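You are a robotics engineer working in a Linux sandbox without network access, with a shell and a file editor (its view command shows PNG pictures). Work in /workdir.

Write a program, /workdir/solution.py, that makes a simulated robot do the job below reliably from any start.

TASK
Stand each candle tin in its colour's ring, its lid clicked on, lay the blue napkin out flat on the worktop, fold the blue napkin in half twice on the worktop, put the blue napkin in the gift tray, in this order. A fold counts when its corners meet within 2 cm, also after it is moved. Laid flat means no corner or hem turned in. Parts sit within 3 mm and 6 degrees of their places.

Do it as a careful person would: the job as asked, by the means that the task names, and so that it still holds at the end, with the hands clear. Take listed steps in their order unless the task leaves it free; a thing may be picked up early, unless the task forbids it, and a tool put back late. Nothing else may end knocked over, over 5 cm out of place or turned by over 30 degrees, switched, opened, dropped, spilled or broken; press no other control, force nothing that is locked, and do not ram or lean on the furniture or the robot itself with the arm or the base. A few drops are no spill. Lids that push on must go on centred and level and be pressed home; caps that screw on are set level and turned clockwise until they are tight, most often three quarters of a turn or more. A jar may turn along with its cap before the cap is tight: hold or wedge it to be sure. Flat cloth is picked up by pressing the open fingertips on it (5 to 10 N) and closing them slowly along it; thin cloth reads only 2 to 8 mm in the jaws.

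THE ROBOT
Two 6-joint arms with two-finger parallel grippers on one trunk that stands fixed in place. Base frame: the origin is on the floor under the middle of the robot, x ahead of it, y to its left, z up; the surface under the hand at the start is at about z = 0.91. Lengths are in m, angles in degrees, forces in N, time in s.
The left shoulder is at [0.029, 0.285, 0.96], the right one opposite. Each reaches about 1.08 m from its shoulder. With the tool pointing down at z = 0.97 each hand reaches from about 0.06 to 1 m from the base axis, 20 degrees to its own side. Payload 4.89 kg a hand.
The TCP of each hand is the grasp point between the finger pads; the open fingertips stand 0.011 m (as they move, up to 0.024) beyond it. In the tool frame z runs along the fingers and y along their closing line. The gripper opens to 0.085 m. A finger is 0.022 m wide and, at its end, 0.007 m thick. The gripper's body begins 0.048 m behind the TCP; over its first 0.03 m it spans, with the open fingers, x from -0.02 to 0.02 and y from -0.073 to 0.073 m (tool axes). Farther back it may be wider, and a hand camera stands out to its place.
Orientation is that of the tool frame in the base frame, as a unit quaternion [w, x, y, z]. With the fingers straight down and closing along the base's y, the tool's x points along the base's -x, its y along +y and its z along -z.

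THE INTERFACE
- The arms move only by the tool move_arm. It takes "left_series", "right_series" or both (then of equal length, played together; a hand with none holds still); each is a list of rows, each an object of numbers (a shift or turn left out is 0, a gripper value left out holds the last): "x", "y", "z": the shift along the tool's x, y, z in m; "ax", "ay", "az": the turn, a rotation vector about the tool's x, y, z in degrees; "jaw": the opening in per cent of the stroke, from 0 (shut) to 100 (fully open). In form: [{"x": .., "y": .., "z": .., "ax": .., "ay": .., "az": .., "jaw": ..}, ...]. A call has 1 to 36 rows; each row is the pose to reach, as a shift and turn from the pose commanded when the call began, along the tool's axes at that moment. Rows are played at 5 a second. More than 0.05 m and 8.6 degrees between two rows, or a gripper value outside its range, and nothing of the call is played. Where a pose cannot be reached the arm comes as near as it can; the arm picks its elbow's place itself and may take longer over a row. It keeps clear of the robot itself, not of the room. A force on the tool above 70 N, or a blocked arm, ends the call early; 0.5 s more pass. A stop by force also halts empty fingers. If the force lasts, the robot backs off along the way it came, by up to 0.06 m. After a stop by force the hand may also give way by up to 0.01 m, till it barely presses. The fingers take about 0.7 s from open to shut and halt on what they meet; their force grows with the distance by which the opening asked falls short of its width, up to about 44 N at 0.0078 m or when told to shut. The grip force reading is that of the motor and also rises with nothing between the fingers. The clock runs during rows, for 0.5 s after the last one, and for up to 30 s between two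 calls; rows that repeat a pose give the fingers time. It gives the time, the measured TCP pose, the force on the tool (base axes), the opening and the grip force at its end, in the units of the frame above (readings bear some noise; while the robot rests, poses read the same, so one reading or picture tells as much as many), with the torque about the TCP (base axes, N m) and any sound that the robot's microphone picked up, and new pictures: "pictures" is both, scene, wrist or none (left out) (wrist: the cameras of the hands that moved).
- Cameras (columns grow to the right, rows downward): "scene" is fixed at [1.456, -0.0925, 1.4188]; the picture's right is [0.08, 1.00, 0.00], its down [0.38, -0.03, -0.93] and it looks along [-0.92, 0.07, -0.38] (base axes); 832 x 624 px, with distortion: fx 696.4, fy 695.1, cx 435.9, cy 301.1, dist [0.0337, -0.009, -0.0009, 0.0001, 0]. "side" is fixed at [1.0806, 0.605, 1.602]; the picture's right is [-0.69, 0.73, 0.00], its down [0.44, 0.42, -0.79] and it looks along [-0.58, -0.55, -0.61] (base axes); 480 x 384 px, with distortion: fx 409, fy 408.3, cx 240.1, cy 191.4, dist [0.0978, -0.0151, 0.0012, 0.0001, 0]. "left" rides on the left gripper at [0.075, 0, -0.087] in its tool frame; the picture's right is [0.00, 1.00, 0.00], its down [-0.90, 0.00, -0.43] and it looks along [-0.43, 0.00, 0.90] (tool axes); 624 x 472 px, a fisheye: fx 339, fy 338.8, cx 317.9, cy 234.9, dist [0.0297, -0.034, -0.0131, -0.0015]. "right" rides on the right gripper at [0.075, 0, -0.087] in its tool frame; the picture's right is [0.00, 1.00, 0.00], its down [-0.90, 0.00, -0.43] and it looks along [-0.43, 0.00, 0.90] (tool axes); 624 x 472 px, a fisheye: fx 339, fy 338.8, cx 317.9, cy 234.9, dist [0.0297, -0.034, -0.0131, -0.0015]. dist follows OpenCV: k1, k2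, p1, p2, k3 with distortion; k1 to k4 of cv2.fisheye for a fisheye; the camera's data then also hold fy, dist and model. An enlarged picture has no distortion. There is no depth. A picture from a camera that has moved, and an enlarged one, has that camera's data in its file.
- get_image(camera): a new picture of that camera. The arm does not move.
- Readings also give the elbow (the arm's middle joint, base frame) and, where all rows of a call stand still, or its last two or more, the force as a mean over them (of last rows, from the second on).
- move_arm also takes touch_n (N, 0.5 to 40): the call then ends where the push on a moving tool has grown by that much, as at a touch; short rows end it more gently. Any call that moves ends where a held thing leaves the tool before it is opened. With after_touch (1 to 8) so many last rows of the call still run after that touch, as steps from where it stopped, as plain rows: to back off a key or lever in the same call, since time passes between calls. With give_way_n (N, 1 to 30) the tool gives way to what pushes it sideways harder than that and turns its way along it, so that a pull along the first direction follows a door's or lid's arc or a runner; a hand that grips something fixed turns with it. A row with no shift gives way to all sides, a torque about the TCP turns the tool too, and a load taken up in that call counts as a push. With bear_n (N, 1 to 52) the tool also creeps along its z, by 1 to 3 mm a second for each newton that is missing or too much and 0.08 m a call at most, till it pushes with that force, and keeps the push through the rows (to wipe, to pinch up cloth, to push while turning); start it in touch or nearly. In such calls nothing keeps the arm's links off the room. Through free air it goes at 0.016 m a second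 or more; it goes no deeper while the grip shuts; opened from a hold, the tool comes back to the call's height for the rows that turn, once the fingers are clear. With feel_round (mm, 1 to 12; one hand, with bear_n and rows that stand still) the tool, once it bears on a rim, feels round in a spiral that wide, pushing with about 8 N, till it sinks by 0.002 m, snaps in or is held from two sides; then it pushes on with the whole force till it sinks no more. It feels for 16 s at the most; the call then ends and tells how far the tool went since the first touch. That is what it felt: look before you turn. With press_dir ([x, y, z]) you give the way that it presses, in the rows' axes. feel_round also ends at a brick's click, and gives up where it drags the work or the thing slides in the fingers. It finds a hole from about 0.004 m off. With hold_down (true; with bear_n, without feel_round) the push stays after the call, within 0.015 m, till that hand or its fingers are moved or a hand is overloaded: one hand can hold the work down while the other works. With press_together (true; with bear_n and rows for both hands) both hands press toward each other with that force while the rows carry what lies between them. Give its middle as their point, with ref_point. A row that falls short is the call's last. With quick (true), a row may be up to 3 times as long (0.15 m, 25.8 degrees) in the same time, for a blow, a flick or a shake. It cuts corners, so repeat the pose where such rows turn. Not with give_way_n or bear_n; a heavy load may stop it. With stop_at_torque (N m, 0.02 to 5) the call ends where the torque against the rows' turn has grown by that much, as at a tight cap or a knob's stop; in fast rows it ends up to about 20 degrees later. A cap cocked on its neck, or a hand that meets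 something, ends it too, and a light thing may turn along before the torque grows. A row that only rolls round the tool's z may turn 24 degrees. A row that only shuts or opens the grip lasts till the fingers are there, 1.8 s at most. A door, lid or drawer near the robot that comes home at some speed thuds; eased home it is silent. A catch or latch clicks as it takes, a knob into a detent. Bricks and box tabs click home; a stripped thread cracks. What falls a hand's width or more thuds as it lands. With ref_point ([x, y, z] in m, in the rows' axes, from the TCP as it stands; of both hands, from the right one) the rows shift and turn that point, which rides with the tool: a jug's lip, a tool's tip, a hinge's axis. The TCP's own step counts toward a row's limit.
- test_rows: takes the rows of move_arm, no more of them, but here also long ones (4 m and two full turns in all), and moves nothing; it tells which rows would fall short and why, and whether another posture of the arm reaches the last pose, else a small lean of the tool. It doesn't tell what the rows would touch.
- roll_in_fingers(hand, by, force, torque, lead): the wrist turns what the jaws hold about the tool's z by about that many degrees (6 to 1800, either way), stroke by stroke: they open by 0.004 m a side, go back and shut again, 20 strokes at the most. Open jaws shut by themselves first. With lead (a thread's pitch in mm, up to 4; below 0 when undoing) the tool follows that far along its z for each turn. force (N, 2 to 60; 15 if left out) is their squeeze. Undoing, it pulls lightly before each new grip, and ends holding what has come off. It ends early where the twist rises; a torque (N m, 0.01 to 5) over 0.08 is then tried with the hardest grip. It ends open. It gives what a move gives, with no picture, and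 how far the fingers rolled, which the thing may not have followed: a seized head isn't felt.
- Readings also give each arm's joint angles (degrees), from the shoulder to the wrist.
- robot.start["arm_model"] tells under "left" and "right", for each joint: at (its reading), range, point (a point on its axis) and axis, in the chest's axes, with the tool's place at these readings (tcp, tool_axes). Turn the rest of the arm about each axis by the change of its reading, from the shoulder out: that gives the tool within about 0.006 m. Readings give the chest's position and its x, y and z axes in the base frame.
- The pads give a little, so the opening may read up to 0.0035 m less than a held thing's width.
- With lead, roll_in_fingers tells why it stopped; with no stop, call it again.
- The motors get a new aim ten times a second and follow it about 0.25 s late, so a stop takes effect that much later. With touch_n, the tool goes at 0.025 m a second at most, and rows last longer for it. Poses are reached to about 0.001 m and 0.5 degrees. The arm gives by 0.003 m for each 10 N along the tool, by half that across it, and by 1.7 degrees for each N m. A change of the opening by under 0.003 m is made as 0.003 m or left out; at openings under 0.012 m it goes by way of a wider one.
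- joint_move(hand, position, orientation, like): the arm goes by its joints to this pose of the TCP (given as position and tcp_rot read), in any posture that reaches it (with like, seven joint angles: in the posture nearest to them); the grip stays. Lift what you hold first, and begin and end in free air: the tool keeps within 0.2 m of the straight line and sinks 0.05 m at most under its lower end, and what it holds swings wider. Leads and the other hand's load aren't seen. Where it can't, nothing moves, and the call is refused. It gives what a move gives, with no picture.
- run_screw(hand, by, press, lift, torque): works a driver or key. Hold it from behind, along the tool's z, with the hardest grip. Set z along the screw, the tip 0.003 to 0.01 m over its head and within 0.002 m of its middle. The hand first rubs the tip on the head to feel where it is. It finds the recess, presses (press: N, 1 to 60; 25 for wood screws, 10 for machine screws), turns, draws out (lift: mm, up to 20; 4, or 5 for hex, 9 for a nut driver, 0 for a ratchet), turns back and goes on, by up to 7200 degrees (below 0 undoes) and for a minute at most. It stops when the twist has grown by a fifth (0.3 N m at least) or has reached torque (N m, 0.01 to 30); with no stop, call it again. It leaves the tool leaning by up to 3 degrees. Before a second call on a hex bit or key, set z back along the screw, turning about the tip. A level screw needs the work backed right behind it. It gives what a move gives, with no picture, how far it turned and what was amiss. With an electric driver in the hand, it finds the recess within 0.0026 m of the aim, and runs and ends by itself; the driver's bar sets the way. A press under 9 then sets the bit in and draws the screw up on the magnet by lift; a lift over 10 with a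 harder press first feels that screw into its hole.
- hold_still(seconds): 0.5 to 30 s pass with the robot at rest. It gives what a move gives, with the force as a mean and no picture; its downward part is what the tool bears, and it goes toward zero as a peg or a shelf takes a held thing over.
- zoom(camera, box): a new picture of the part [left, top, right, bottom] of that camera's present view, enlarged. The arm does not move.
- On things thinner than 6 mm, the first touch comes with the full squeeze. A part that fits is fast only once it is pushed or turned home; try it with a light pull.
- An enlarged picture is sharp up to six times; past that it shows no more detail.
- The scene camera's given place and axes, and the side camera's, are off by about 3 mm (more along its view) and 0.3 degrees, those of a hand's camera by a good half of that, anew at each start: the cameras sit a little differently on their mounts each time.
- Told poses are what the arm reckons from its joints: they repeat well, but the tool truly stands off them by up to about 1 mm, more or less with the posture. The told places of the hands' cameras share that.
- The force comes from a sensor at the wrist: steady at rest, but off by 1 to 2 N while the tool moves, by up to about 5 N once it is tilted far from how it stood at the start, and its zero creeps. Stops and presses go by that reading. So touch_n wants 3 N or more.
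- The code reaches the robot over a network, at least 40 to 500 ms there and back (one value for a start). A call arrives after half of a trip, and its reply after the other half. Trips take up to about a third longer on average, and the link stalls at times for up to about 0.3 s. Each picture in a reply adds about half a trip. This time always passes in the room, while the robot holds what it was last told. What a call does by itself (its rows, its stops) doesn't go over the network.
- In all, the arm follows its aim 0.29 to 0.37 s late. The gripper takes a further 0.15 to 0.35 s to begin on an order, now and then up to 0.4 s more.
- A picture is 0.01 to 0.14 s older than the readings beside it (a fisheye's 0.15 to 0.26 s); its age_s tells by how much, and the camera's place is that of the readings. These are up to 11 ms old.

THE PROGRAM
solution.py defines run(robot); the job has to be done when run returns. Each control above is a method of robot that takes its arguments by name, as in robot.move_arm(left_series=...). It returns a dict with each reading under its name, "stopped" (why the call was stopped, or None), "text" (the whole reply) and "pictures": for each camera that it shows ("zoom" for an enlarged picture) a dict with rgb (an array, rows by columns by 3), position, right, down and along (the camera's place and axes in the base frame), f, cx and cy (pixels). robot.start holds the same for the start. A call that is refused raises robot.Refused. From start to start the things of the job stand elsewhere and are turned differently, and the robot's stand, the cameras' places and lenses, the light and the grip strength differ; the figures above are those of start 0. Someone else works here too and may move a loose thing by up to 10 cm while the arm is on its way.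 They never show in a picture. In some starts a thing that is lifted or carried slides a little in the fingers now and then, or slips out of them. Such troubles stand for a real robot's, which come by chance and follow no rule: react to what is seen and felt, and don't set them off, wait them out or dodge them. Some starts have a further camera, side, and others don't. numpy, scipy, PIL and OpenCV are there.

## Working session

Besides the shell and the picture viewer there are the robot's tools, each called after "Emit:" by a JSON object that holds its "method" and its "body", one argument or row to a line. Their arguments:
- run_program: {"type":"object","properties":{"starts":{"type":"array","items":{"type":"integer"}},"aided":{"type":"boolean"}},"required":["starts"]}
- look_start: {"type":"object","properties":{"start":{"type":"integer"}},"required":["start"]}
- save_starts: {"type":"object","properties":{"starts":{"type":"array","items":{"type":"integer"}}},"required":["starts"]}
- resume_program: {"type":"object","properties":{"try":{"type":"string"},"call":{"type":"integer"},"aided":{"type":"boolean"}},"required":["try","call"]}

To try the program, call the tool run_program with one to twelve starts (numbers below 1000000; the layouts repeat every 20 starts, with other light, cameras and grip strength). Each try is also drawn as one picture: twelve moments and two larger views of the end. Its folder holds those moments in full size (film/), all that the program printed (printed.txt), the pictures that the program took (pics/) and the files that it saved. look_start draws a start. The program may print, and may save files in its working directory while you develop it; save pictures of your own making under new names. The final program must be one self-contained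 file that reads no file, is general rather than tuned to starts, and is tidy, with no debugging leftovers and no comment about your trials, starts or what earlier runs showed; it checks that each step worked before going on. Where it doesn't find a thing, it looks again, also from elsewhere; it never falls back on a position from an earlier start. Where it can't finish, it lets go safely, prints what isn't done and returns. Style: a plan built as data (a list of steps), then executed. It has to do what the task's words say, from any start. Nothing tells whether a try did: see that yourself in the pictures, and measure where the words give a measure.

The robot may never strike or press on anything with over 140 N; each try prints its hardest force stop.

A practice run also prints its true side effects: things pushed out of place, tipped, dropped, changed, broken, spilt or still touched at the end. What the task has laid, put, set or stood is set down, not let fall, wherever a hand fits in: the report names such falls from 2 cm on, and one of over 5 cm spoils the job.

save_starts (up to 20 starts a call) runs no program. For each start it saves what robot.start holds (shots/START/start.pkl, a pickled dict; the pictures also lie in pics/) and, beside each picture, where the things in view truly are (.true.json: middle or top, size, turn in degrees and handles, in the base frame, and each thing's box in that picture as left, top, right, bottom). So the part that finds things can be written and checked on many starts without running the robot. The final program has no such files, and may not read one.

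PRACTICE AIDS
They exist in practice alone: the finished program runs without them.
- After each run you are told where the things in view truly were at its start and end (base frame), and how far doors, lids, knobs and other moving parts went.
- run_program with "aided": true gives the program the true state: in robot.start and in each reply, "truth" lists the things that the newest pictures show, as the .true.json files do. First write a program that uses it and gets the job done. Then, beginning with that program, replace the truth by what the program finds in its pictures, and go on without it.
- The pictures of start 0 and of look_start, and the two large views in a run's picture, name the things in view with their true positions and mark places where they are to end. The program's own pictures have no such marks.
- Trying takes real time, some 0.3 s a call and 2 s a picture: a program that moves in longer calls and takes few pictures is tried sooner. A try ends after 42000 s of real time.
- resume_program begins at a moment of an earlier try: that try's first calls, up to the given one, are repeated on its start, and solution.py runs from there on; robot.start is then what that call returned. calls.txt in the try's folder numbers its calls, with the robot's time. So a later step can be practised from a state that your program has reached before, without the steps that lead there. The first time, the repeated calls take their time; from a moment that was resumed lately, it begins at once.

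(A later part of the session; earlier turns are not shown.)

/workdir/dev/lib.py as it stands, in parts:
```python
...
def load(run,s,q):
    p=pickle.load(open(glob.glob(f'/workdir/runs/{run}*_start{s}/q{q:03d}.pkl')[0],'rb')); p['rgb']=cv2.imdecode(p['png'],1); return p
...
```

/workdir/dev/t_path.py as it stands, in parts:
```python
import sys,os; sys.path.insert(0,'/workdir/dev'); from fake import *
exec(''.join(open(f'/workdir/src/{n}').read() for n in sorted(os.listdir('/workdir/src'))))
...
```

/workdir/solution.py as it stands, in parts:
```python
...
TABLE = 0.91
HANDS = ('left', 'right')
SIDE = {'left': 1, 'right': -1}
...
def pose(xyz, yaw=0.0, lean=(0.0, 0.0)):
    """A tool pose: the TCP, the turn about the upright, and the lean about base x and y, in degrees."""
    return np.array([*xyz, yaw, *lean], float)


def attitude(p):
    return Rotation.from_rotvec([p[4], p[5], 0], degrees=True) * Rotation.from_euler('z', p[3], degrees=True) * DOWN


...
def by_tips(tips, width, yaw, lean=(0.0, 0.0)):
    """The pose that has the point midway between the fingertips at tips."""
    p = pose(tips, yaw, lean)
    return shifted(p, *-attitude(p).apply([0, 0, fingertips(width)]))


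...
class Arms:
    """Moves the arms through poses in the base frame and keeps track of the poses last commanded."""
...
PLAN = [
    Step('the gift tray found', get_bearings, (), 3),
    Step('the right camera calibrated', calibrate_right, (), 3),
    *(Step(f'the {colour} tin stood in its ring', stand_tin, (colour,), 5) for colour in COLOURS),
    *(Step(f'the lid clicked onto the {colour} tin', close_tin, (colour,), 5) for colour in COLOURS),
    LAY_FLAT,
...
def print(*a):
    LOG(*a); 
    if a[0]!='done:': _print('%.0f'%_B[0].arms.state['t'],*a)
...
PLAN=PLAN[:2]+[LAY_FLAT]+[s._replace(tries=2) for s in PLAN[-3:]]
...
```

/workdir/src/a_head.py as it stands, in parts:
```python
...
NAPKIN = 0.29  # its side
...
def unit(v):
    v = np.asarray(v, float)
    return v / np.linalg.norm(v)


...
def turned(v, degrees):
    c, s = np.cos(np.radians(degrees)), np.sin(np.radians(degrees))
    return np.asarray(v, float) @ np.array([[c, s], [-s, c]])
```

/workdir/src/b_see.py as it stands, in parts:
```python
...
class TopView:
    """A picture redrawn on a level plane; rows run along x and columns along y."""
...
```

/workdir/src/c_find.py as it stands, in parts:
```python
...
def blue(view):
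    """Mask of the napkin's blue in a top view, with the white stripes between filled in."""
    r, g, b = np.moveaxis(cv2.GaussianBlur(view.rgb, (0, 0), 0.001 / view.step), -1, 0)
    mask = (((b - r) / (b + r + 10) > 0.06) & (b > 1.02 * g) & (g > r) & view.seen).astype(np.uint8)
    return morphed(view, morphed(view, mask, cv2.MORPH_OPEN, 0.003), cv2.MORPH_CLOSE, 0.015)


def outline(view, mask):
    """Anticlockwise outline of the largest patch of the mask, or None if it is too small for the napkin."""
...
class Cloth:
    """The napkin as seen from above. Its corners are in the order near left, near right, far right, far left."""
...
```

View /workdir/v/t.jpg

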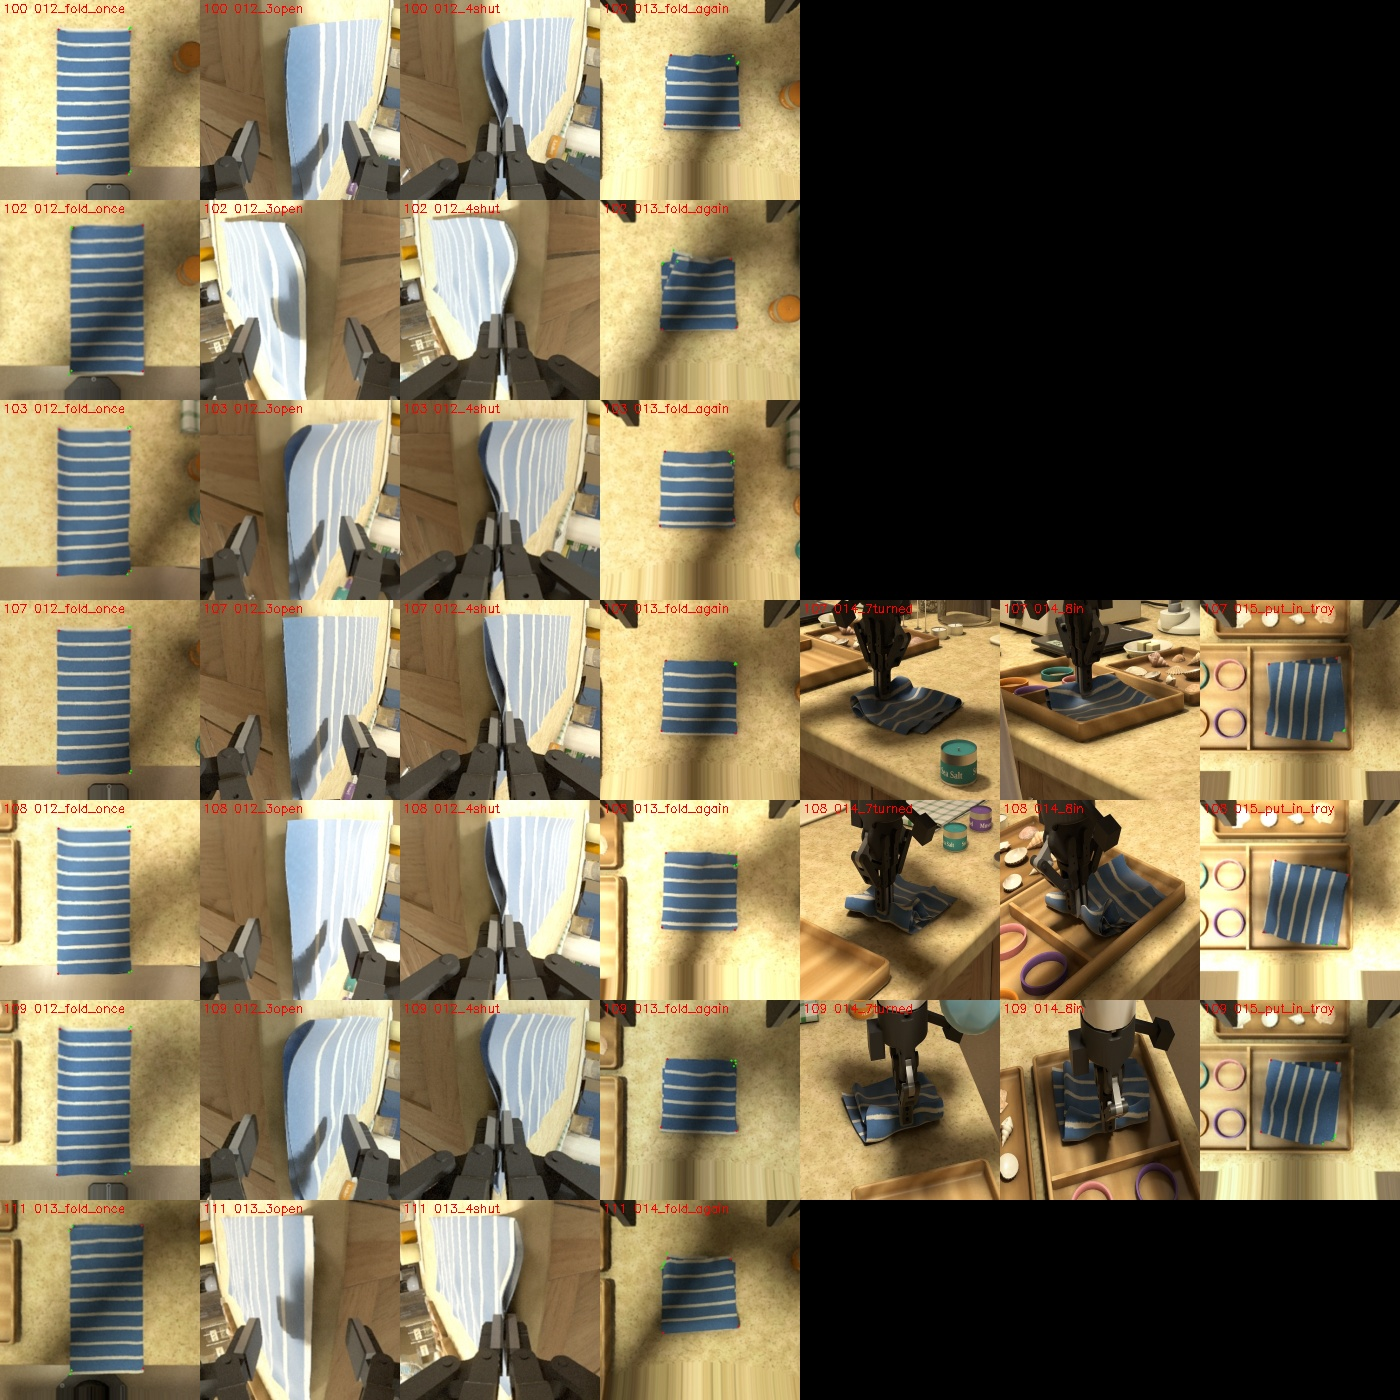

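```bash
cd /workdir
cat > dev/k1.py <<'E'

def as_pose(xyz, turn, near):
    qz, qw = turn.as_quat()[2:]
    yaw = np.degrees(2 * np.arctan2(qz, qw))
    lean = (turn * Rotation.from_euler('z', -yaw, degrees=True)).as_rotvec(degrees=True)
    return pose(xyz, (yaw - near + 180) % 360 - 180 + near, lean[:2])
def rows_of(arms, hand, poses):
    back = attitude(arms.aim[hand]).inv()
    return [dict(zip(('x','y','z','ax','ay','az'), map(float,[*back.apply(p[:3]-arms.aim[hand][:3]), *(back*attitude(p)).as_rotvec(degrees=True)]))) for p in poses]
def two(x,y,z,half,lean,splay):
    o={}
    for h,s in SIDE.items():
        p=as_pose((0,0,0),Rotation.from_euler('zxy',[-90*s,-splay*s,lean],degrees=True),-90*s)
        o[h]=by_tips((x,y+s*half,TABLE+z),0,p[3],p[4:])
    return o
def run(robot):
    import re
    arms=Arms(robot); out=open('log.txt','w')
    for edge in (.36,.46,.56):
      for y in (0,.05):
       for half,splay in ((.05,0),(.05,6),(.05,12),(.05,20),(.06,0),(.06,6)):
            st=[two(edge+.05,y,.2,.2,-30,splay),two(edge-.05,y,.06,.1,-60,splay)]+[two(edge+x,y,z,half,l,splay) for x,z,l in ((-.05,.06,-60),(-.04,-.01,-60),(0,0,-60),(0,.15,-40),(0,.31,-20),(-.05,.24,-10),(.1,.14,0),(.26,.02,0),(.13,.13,-20),(0,.02,-60),(-.04,.02,-60))]
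            t=robot.test_rows(**{h+'_series':rows_of(arms,h,[s[h] for s in st]) for h in HANDS})['text']
            out.write(f'{edge} {y} {half} {splay} '+re.sub(r'; (another|no clear)[^|\n]*| hand would fall short|degrees| \(1 is at the shoulder\)','',t)[:260].replace('\n',' | ')+'\n')
E
cat src/[a-g]_*.py dev/k1.py > solution.py; python3 -c "
import solution as s,numpy as np
print(s.two(.5,0,0,.05,0,20), s.attitude(s.two(.5,0,0,.05,-60,20)['left']).apply([0,0,1]))"; grep "CLOTH\|TRUE\|held\|hem\|half" runs/014_start113/log.txt | head -22 | cut -c1-200; grep "hem\|held" runs/014_start111/log.txt | head -4
```

```text
{'left': array([ 5.00000000e-01,  5.84646133e-02,  9.33256334e-01, -9.00000000e+01,
       -2.00000000e+01,  0.00000000e+00]), 'right': array([ 5.00000000e-01, -5.84646133e-02,  9.33256334e-01,  9.00000000e+01,
        2.00000000e+01,  0.00000000e+00])} [ 0.81379768 -0.34202014 -0.46984631]
45 CLOTH q9 ['lay_flat'] sides [126 216  96 198] bulge 53 area 0.305 turn -27 white 1 [[521, 70], [471, -46], [674, -120], [694, -26]]
45   TRUE [[647, -10, 911], [673, -110, 911], [554, -129, 911], [525, 77, 911]] open 0.32 top 0.969 d [103 121 150 151 208 238]
45 hem {'left': (array([0.52419884, 0.05451411]), -121.86372798466181), 'right': (array([ 0.55117751, -0.11774962]), 146.38253009253805)}
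59 held [(0.0022, 39.4, [0.5, -0.4, -0.3]), (0.0022, 39.6, [-0.7, 0.1, 0.3])]
64 held [(0.0022, 39.5, [0.0, -0.6, -0.7]), (0.0022, 39.9, [-0.2, 0.4, 0.3])]
68 held [(0.0022, 39.5, [0.7, -1.7, -0.7]), (0.0022, 39.7, [0.1, 1.5, 0.5])]
68 half 0.1258344843966235
73 held [(0.0022, 40.1, [0.1, -0.7, -0.1]), (0.0022, 39.7, [0.1, 0.5, 0.4])]
79 CLOTH q10 ['lay_flat'] sides [283 218 277 251] bulge 17 area 0.785 turn -7 white 3 [[457, 96], [454, -187], [671, -208], [706, 67]]
79   TRUE [[710, 75, 911], [675, -209, 913], [449, -180, 836], [453, 105, 873]] open 0.82 top 0.917 d [241 262 286 287 373 387]
94 CLOTH q11 ['lay_flat'] sides [284 292 281 287] bulge 14 area 0.976 turn -2 white 3 [[479, 85], [462, -198], [754, -208], [766, 73]]
94   TRUE [[771, 81, 911], [757, -210, 913], [462, -200, 914], [478, 90, 912]] open 0.98 top 0.918 d [290 291 293 295 410 418]
98 CLOTH q12 ['lay_flat'] sides [285 291 281 286] bulge 14 area 0.979 turn -2 white 3 [[480, 85], [462, -199], [753, -209], [766, 72]]
98   TRUE [[771, 81, 911], [757, -210, 913], [462, -200, 914], [478, 90, 912]] open 0.98 top 0.918 d [290 291 293 295 410 418]
98 hem {'left': (array([0.7541586 , 0.06184376]), -89.16142815205193), 'right': (array([ 0.74270138, -0.19733375]), 86.76176522941104)}
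116 held [(0.0022, 39.8, [-0.5, -0.6, 0.2]), (0.0014, 37.5, [-0.1, -0.1, 0.4])]
120 held [(0.0022, 40.0, [0.1, -0.1, -0.4]), (0.0014, 37.0, [-0.1, 0.3, 0.3])]
122 held [(0.0022, 39.8, [0.6, -3.1, 0.2]), (0.0014, 37.3, [-0.1, 2.1, 0.5])]
122 half 0.132943652832282
127 held [(0.0022, 40.2, [0.2, -1.2, 0.6]), (0.0014, 37.8, [0.1, 0.4, 0.8])]
133 CLOTH q13 ['lay_flat'] sides [287 249 285 249] bulge 12 area 0.859 turn -0 white 3 [[457, 106], [457, -181], [706, -180], [706, 105]]
133   TRUE [[442, 113, 872], [438, -179, 876], [711, -182, 911], [704, 109, 922]] open 0.89 top 0.924 d [267 275 291 292 395 401]
48 hem {'left': (array([ 0.42580169, -0.02109964]), -102.3600965035181), 'right': (array([ 0.47436554, -0.18956978]), 156.93476307993507)}
68 held [(0.0021, 35.4, [0.2, -0.6, 0.3]), (0.0004, 34.4, [0.0, -0.8, 0.5])]
80 hem {'left': (array([ 0.42514172, -0.01897151]), -113.90230412900236), 'right': (array([ 0.47439379, -0.2037132 ]), 145.68142805197476)}
96 held [(0.0021, 40.0, [-0.2, 0.1, 0.6]), (0.0021, 39.5, [0.9, -0.8, -0.7])]
```

Emit:
{"method": "run_program", "body": {
  "starts": [100],
  "aided": true
}}

```text
start 100: the program ran to its end; ended at 12 s after 36 calls; force stops 0; side effects: none; picture: runs/015_start100/film.png
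truly, at the start (base frame, m): candle tin middle [0.529, -0.453, 0.927], turned -87.0 degrees; candle tin middle [0.504, -0.334, 0.927], turned 94.0 degrees; candle tin middle [0.674, -0.12, 0.927], turned -10.0 degrees; candle tin middle [0.695, -0.254, 0.927], turned 95.0 degrees; tin lid middle [0.529, -0.182, 0.916], turned -97.0 degrees; tin lid middle [0.582, -0.378, 0.916], turned -171.0 degrees; tin lid middle [0.614, -0.256, 0.916], turned -177.0 degrees; tin lid middle [0.674, -0.405, 0.916], turned 171.0 degrees; blue napkin middle [0.613, 0.075, 0.928], its own corners [[0.638, 0.116, 0.911], [0.683, 0.031, 0.911], [0.551, -0.025, 0.911], [0.522, 0.183, 0.911]], 30% lying open; worktop top [0.85, 0.12, 0.91], turned -90.0 degrees; gift tray top [0.605, 0.364, 0.914], turned -90.0 degrees; gift tray middle [0.605, 0.44, 0.922], turned -90.0 degrees
truly, at the end (base frame, m): candle tin middle [0.529, -0.453, 0.927], turned -87.0 degrees; candle tin middle [0.504, -0.334, 0.927], turned 94.0 degrees; candle tin middle [0.674, -0.12, 0.927], turned -10.0 degrees; candle tin middle [0.695, -0.254, 0.927], turned 95.0 degrees; tin lid middle [0.529, -0.182, 0.916], turned -97.0 degrees; tin lid middle [0.582, -0.378, 0.916], turned -171.0 degrees; tin lid middle [0.614, -0.256, 0.916], turned -177.0 degrees; tin lid middle [0.674, -0.405, 0.916], turned 171.0 degrees; blue napkin middle [0.613, 0.075, 0.928], its own corners [[0.638, 0.116, 0.911], [0.683, 0.031, 0.911], [0.551, -0.025, 0.911], [0.522, 0.183, 0.911]], 30% lying open; worktop top [0.85, 0.12, 0.91], turned -90.0 degrees; gift tray top [0.605, 0.364, 0.914], turned -90.0 degrees; gift tray middle [0.605, 0.44, 0.922], turned -90.0 degrees
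```

```bash
cd /workdir && cut -c1-250 runs/015_start100/log.txt
```

```text
0.36 0 0.05 0 every row is in reach
0.36 0 0.05 6 every row is in reach
0.36 0 0.05 12 every row is in reach
0.36 0 0.05 20 left: row 2 (row 2: the arm would meet the robot's body; short by 0.031 m and 5.0  | right: row 2 (row 2: the arm would meet the robot's body; short by 0.031 m and 5.0 
0.36 0 0.06 0 every row is in reach
0.36 0 0.06 6 every row is in reach
0.36 0.05 0.05 0 every row is in reach
0.36 0.05 0.05 6 every row is in reach
0.36 0.05 0.05 12 left: row 2 (row 2: the arm would meet the robot's body; short by 0.052 m and 9.0 
0.36 0.05 0.05 20 left: row 2, 3, 4, 5, 6, 13 (row 2: the arm would meet the robot's body; short by 0.078 m and 12.0 
0.36 0.05 0.06 0 every row is in reach
0.36 0.05 0.06 6 every row is in reach
0.46 0 0.05 0 every row is in reach
0.46 0 0.05 6 every row is in reach
0.46 0 0.05 12 every row is in reach
0.46 0 0.05 20 every row is in reach
0.46 0 0.06 0 every row is in reach
0.46 0 0.06 6 every row is in reach
0.46 0.05 0.05 0 every row is in reach
0.46 0.05 0.05 6 every row is in reach
0.46 0.05 0.05 12 every row is in reach
0.46 0.05 0.05 20 left: row 2 (row 2: the arm would meet the robot's body; short by 0.022 m and 3.0 
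0.46 0.05 0.06 0 every row is in reach
0.46 0.05 0.06 6 every row is in reach
0.56 0 0.05 0 every row is in reach
0.56 0 0.05 6 every row is in reach
0.56 0 0.05 12 every row is in reach
0.56 0 0.05 20 every row is in reach
0.56 0 0.06 0 every row is in reach
0.56 0 0.06 6 every row is in reach
0.56 0.05 0.05 0 every row is in reach
0.56 0.05 0.05 6 every row is in reach
0.56 0.05 0.05 12 every row is in reach
0.56 0.05 0.05 20 every row is in reach
0.56 0.05 0.06 0 every row is in reach
0.56 0.05 0.06 6 every row is in reach
```

```bash
cd /workdir && cat dev/lib.py && cat > dev/t_ear.py <<'E'
import sys; sys.path.insert(0,'/workdir/dev'); from lib import *
import glob,re
def blunt(c):
    out=[]
    for k in range(4):
        lines=[]
        for j in (k-1,(k+1)%4):
            way=unit(c.corners[j]-c.corners[k]); d=c.points-c.corners[k]; run=d@way
            p=c.points[(run>.03)&(run<.08)&(np.abs(d@turned(way,90))<.03)]
            n=np.linalg.svd(p-p.mean(0))[2][1]; lines.append((n,n@p.mean(0)))
        tip=np.linalg.solve([l[0] for l in lines],[l[1] for l in lines])
        out.append(np.linalg.norm(c.points-tip,axis=1).min())
    return np.array(out)
for d in sorted(glob.glob('/workdir/runs/01[014]_start*')):
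    L=open(d+'/log.txt').read().split('\n'); edge=float(re.search(r'edge ([0-9.]+)',' '.join(L[-4:]))[1])
    for i,l in enumerate(L):
        m=re.search(r'CLOTH q(\d+).*area (0\.9\d+|1\.0)',l)
        if not m or 'TRUE' not in L[i+1]: continue
        pic=load(d+'/q%03d.pkl'%int(m[1])); C=np.array(eval(re.search(r'\[\[.*\]\]',l)[0]))/1000
        view=TopView(pic,C.mean(0),.3,TABLE+.002); mask=blue(view)*(view.xy[...,0]>edge-.06); c=Cloth(view,mask,outline(view,mask))
        print(d[-12:],m[1],np.round(c.sides*1000).astype(int),'%.0f %.3f'%(c.bulge*1000,c.area/NAPKIN**2),np.round(blunt(c)*1000).astype(int),L[i+1][L[i+1].index('open'):])
E
python3 dev/t_ear.py
```

```text
import sys,os,glob,pickle,re
exec(''.join(open(f'/workdir/src/{n}').read() for n in sorted(os.listdir('/workdir/src')) if n[0] in 'abcd'))
def load(run,s,q):
    p=pickle.load(open(glob.glob(f'/workdir/runs/{run}*_start{s}/q{q:03d}.pkl')[0],'rb')); p['rgb']=cv2.imdecode(p['png'],1); return p
def cloths(run,pat='.'):
    for d in sorted(glob.glob(f'/workdir/runs/{run}*_start*')):
        L=open(d+'/log.txt').read().split('\n')
        for i,l in enumerate(L):
            if 'CLOTH' in l and re.search(pat,l+L[i+1]):
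                q=int(re.search(r'q(\d+)',l)[1]); c=np.mean(eval(l[l.index('[['):]),0)/1000; p=pickle.load(open(d+f'/q{q:03d}.pkl','rb')); p['rgb']=cv2.imdecode(p['png'],1)
                yield d.split('runs/')[1],q,p,c,L[i+1]
def show(v): return np.ascontiguousarray(v.rgb[::-1,::-1,::-1].astype(np.uint8))Traceback (most recent call last):
  File "/workdir/dev/t_ear.py", line 19, in <module>
    pic=load(d+'/q%03d.pkl'%int(m[1])); C=np.array(eval(re.search(r'\[\[.*\]\]',l)[0]))/1000
TypeError: load() missing 2 required positional arguments: 's' and 'q'
```

```bash
cd /workdir && sed -i "s|pic=load(d+'/q%03d.pkl'%int(m\[1\]))|pic=load(d[-12:-9],d[-3:],int(m[1]))|" dev/t_ear.py && python3 dev/t_ear.py | sed 's/_start/ /; s/  */ /g'
```

```text
010 100 11 [284 290 279 291] 6 0.989 [1 4 2 3] open 1.0 top 0.916 d [291 293 296 296 412 420]
010 100 18 [284 287 286 287] 5 0.995 [0 4 0 3] open 1.0 top 0.918 d [292 292 293 297 413 418]
010 102 11 [281 288 284 288] 7 0.986 [3 4 1 2] open 1.0 top 0.922 d [288 290 293 294 411 413]
010 105 11 [284 290 278 288] 6 0.981 [0 4 0 4] open 0.99 top 0.916 d [289 292 295 296 409 419]
010 109 11 [283 288 279 292] 5 0.986 [2 6 1 6] open 0.99 top 0.916 d [291 292 294 296 411 419]
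010 111 12 [283 290 278 278] 10 0.966 [1 3 1 4] open 0.99 top 0.918 d [288 288 291 295 405 417]
010 113 11 [282 286 279 290] 8 0.981 [1 7 1 5] open 0.99 top 0.916 d [290 290 292 295 410 414]
010 113 20 [285 275 286 293] 11 0.989 [1 1 4 2] open 1.0 top 0.916 d [283 289 293 298 408 414]
010 116 11 [284 287 278 288] 7 0.976 [2 3 3 4] open 0.99 top 0.917 d [288 292 294 294 409 417]
010 119 11 [283 289 281 287] 7 0.976 [3 3 1 2] open 1.0 top 0.919 d [292 293 294 294 411 419]
011 103 11 [285 288 275 287] 7 0.964 [1 2 3 4] open 1.0 top 0.917 d [287 293 295 295 409 419]
011 107 11 [269 286 278 286] 10 0.957 [11 4 1 5] open 0.98 top 0.921 d [264 283 290 294 385 414]
011 107 19 [285 287 273 282] 9 0.965 [ 2 1 10 6] open 0.98 top 0.923 d [272 278 288 294 383 417]
011 108 11 [282 289 280 287] 5 0.980 [4 3 1 2] open 1.0 top 0.916 d [291 291 293 295 411 418]
011 108 12 [285 272 283 262] 8 0.921 [4 3 0 2] open 0.94 top 0.923 d [268 279 293 293 397 404]
011 108 13 [285 272 283 262] 8 0.921 [4 3 1 1] open 0.94 top 0.923 d [268 279 293 293 397 404]
011 108 15 [290 287 287 290] 4 0.989 [1 0 3 5] open 1.0 top 0.923 d [288 290 293 297 409 417]
011 111 12 [282 287 278 284] 8 0.967 [2 4 0 4] open 0.99 top 0.919 d [288 290 291 295 406 417]
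011 111 13 [284 265 278 264] 10 0.908 [1 4 0 3] open 0.93 top 0.926 d [269 275 288 293 393 403]
011 111 14 [284 264 277 263] 10 0.906 [1 4 1 2] open 0.93 top 0.926 d [269 275 288 293 393 403]
011 111 16 [279 289 288 288] 6 0.972 [1 1 3 1] open 0.99 top 0.923 d [287 290 292 296 412 412]
011 112 11 [282 286 277 289] 6 0.963 [0 4 1 1] open 0.99 top 0.92 d [289 291 294 296 409 418]
011 114 11 [282 281 269 285] 16 0.934 [3 5 8 3] open 0.95 top 0.925 d [280 282 289 293 402 408]
011 114 12 [280 282 268 287] 16 0.933 [4 4 9 3] open 0.95 top 0.925 d [280 282 289 293 402 408]
011 114 14 [283 286 282 288] 4 0.974 [0 0 3 1] open 0.98 top 0.923 d [288 290 290 293 406 415]
011 114 15 [283 268 281 275] 6 0.924 [1 1 3 2] open 0.94 top 0.922 d [274 275 288 289 395 402]
011 114 16 [282 268 280 275] 7 0.924 [0 0 3 2] open 0.94 top 0.922 d [274 275 288 289 395 402]
011 116 11 [284 290 278 288] 8 0.969 [1 3 1 4] open 0.97 top 0.919 d [289 293 294 295 409 419]
011 118 11 [286 288 275 287] 6 0.965 [0 4 2 3] open 0.99 top 0.918 d [288 293 295 296 413 416]
014 100 11 [283 287 281 289] 5 0.977 [2 4 2 2] open 0.99 top 0.918 d [290 291 294 295 409 419]
014 102 11 [281 287 282 285] 6 0.972 [3 5 1 3] open 0.99 top 0.922 d [287 288 291 292 406 413]
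014 103 11 [282 287 278 288] 7 0.962 [2 2 3 3] open 0.99 top 0.916 d [291 291 293 294 408 419]
014 105 11 [286 288 280 288] 7 0.981 [3 2 1 4] open 1.0 top 0.917 d [290 294 295 296 410 421]
014 107 11 [283 290 276 287] 5 0.969 [3 3 1 5] open 0.98 top 0.917 d [289 292 294 297 410 419]
014 108 11 [282 286 280 288] 6 0.978 [4 4 1 3] open 1.0 top 0.916 d [290 291 294 294 409 417]
014 109 11 [282 286 281 289] 4 0.977 [1 7 1 3] open 0.99 top 0.918 d [289 291 293 295 409 417]
014 111 12 [282 287 276 285] 8 0.968 [2 6 1 4] open 1.0 top 0.918 d [287 290 291 294 407 414]
014 113 11 [284 292 281 287] 14 0.976 [2 0 2 3] open 0.98 top 0.918 d [290 291 293 295 410 418]
014 113 12 [285 291 281 286] 14 0.978 [2 0 2 4] open 0.98 top 0.918 d [290 291 293 295 410 418]
014 113 14 [290 286 288 290] 5 0.993 [1 5 0 2] open 1.0 top 0.923 d [285 290 293 296 407 416]
014 119 11 [282 290 279 285] 9 0.966 [3 3 1 4] open 0.99 top 0.918 d [291 292 293 295 410 418]
```

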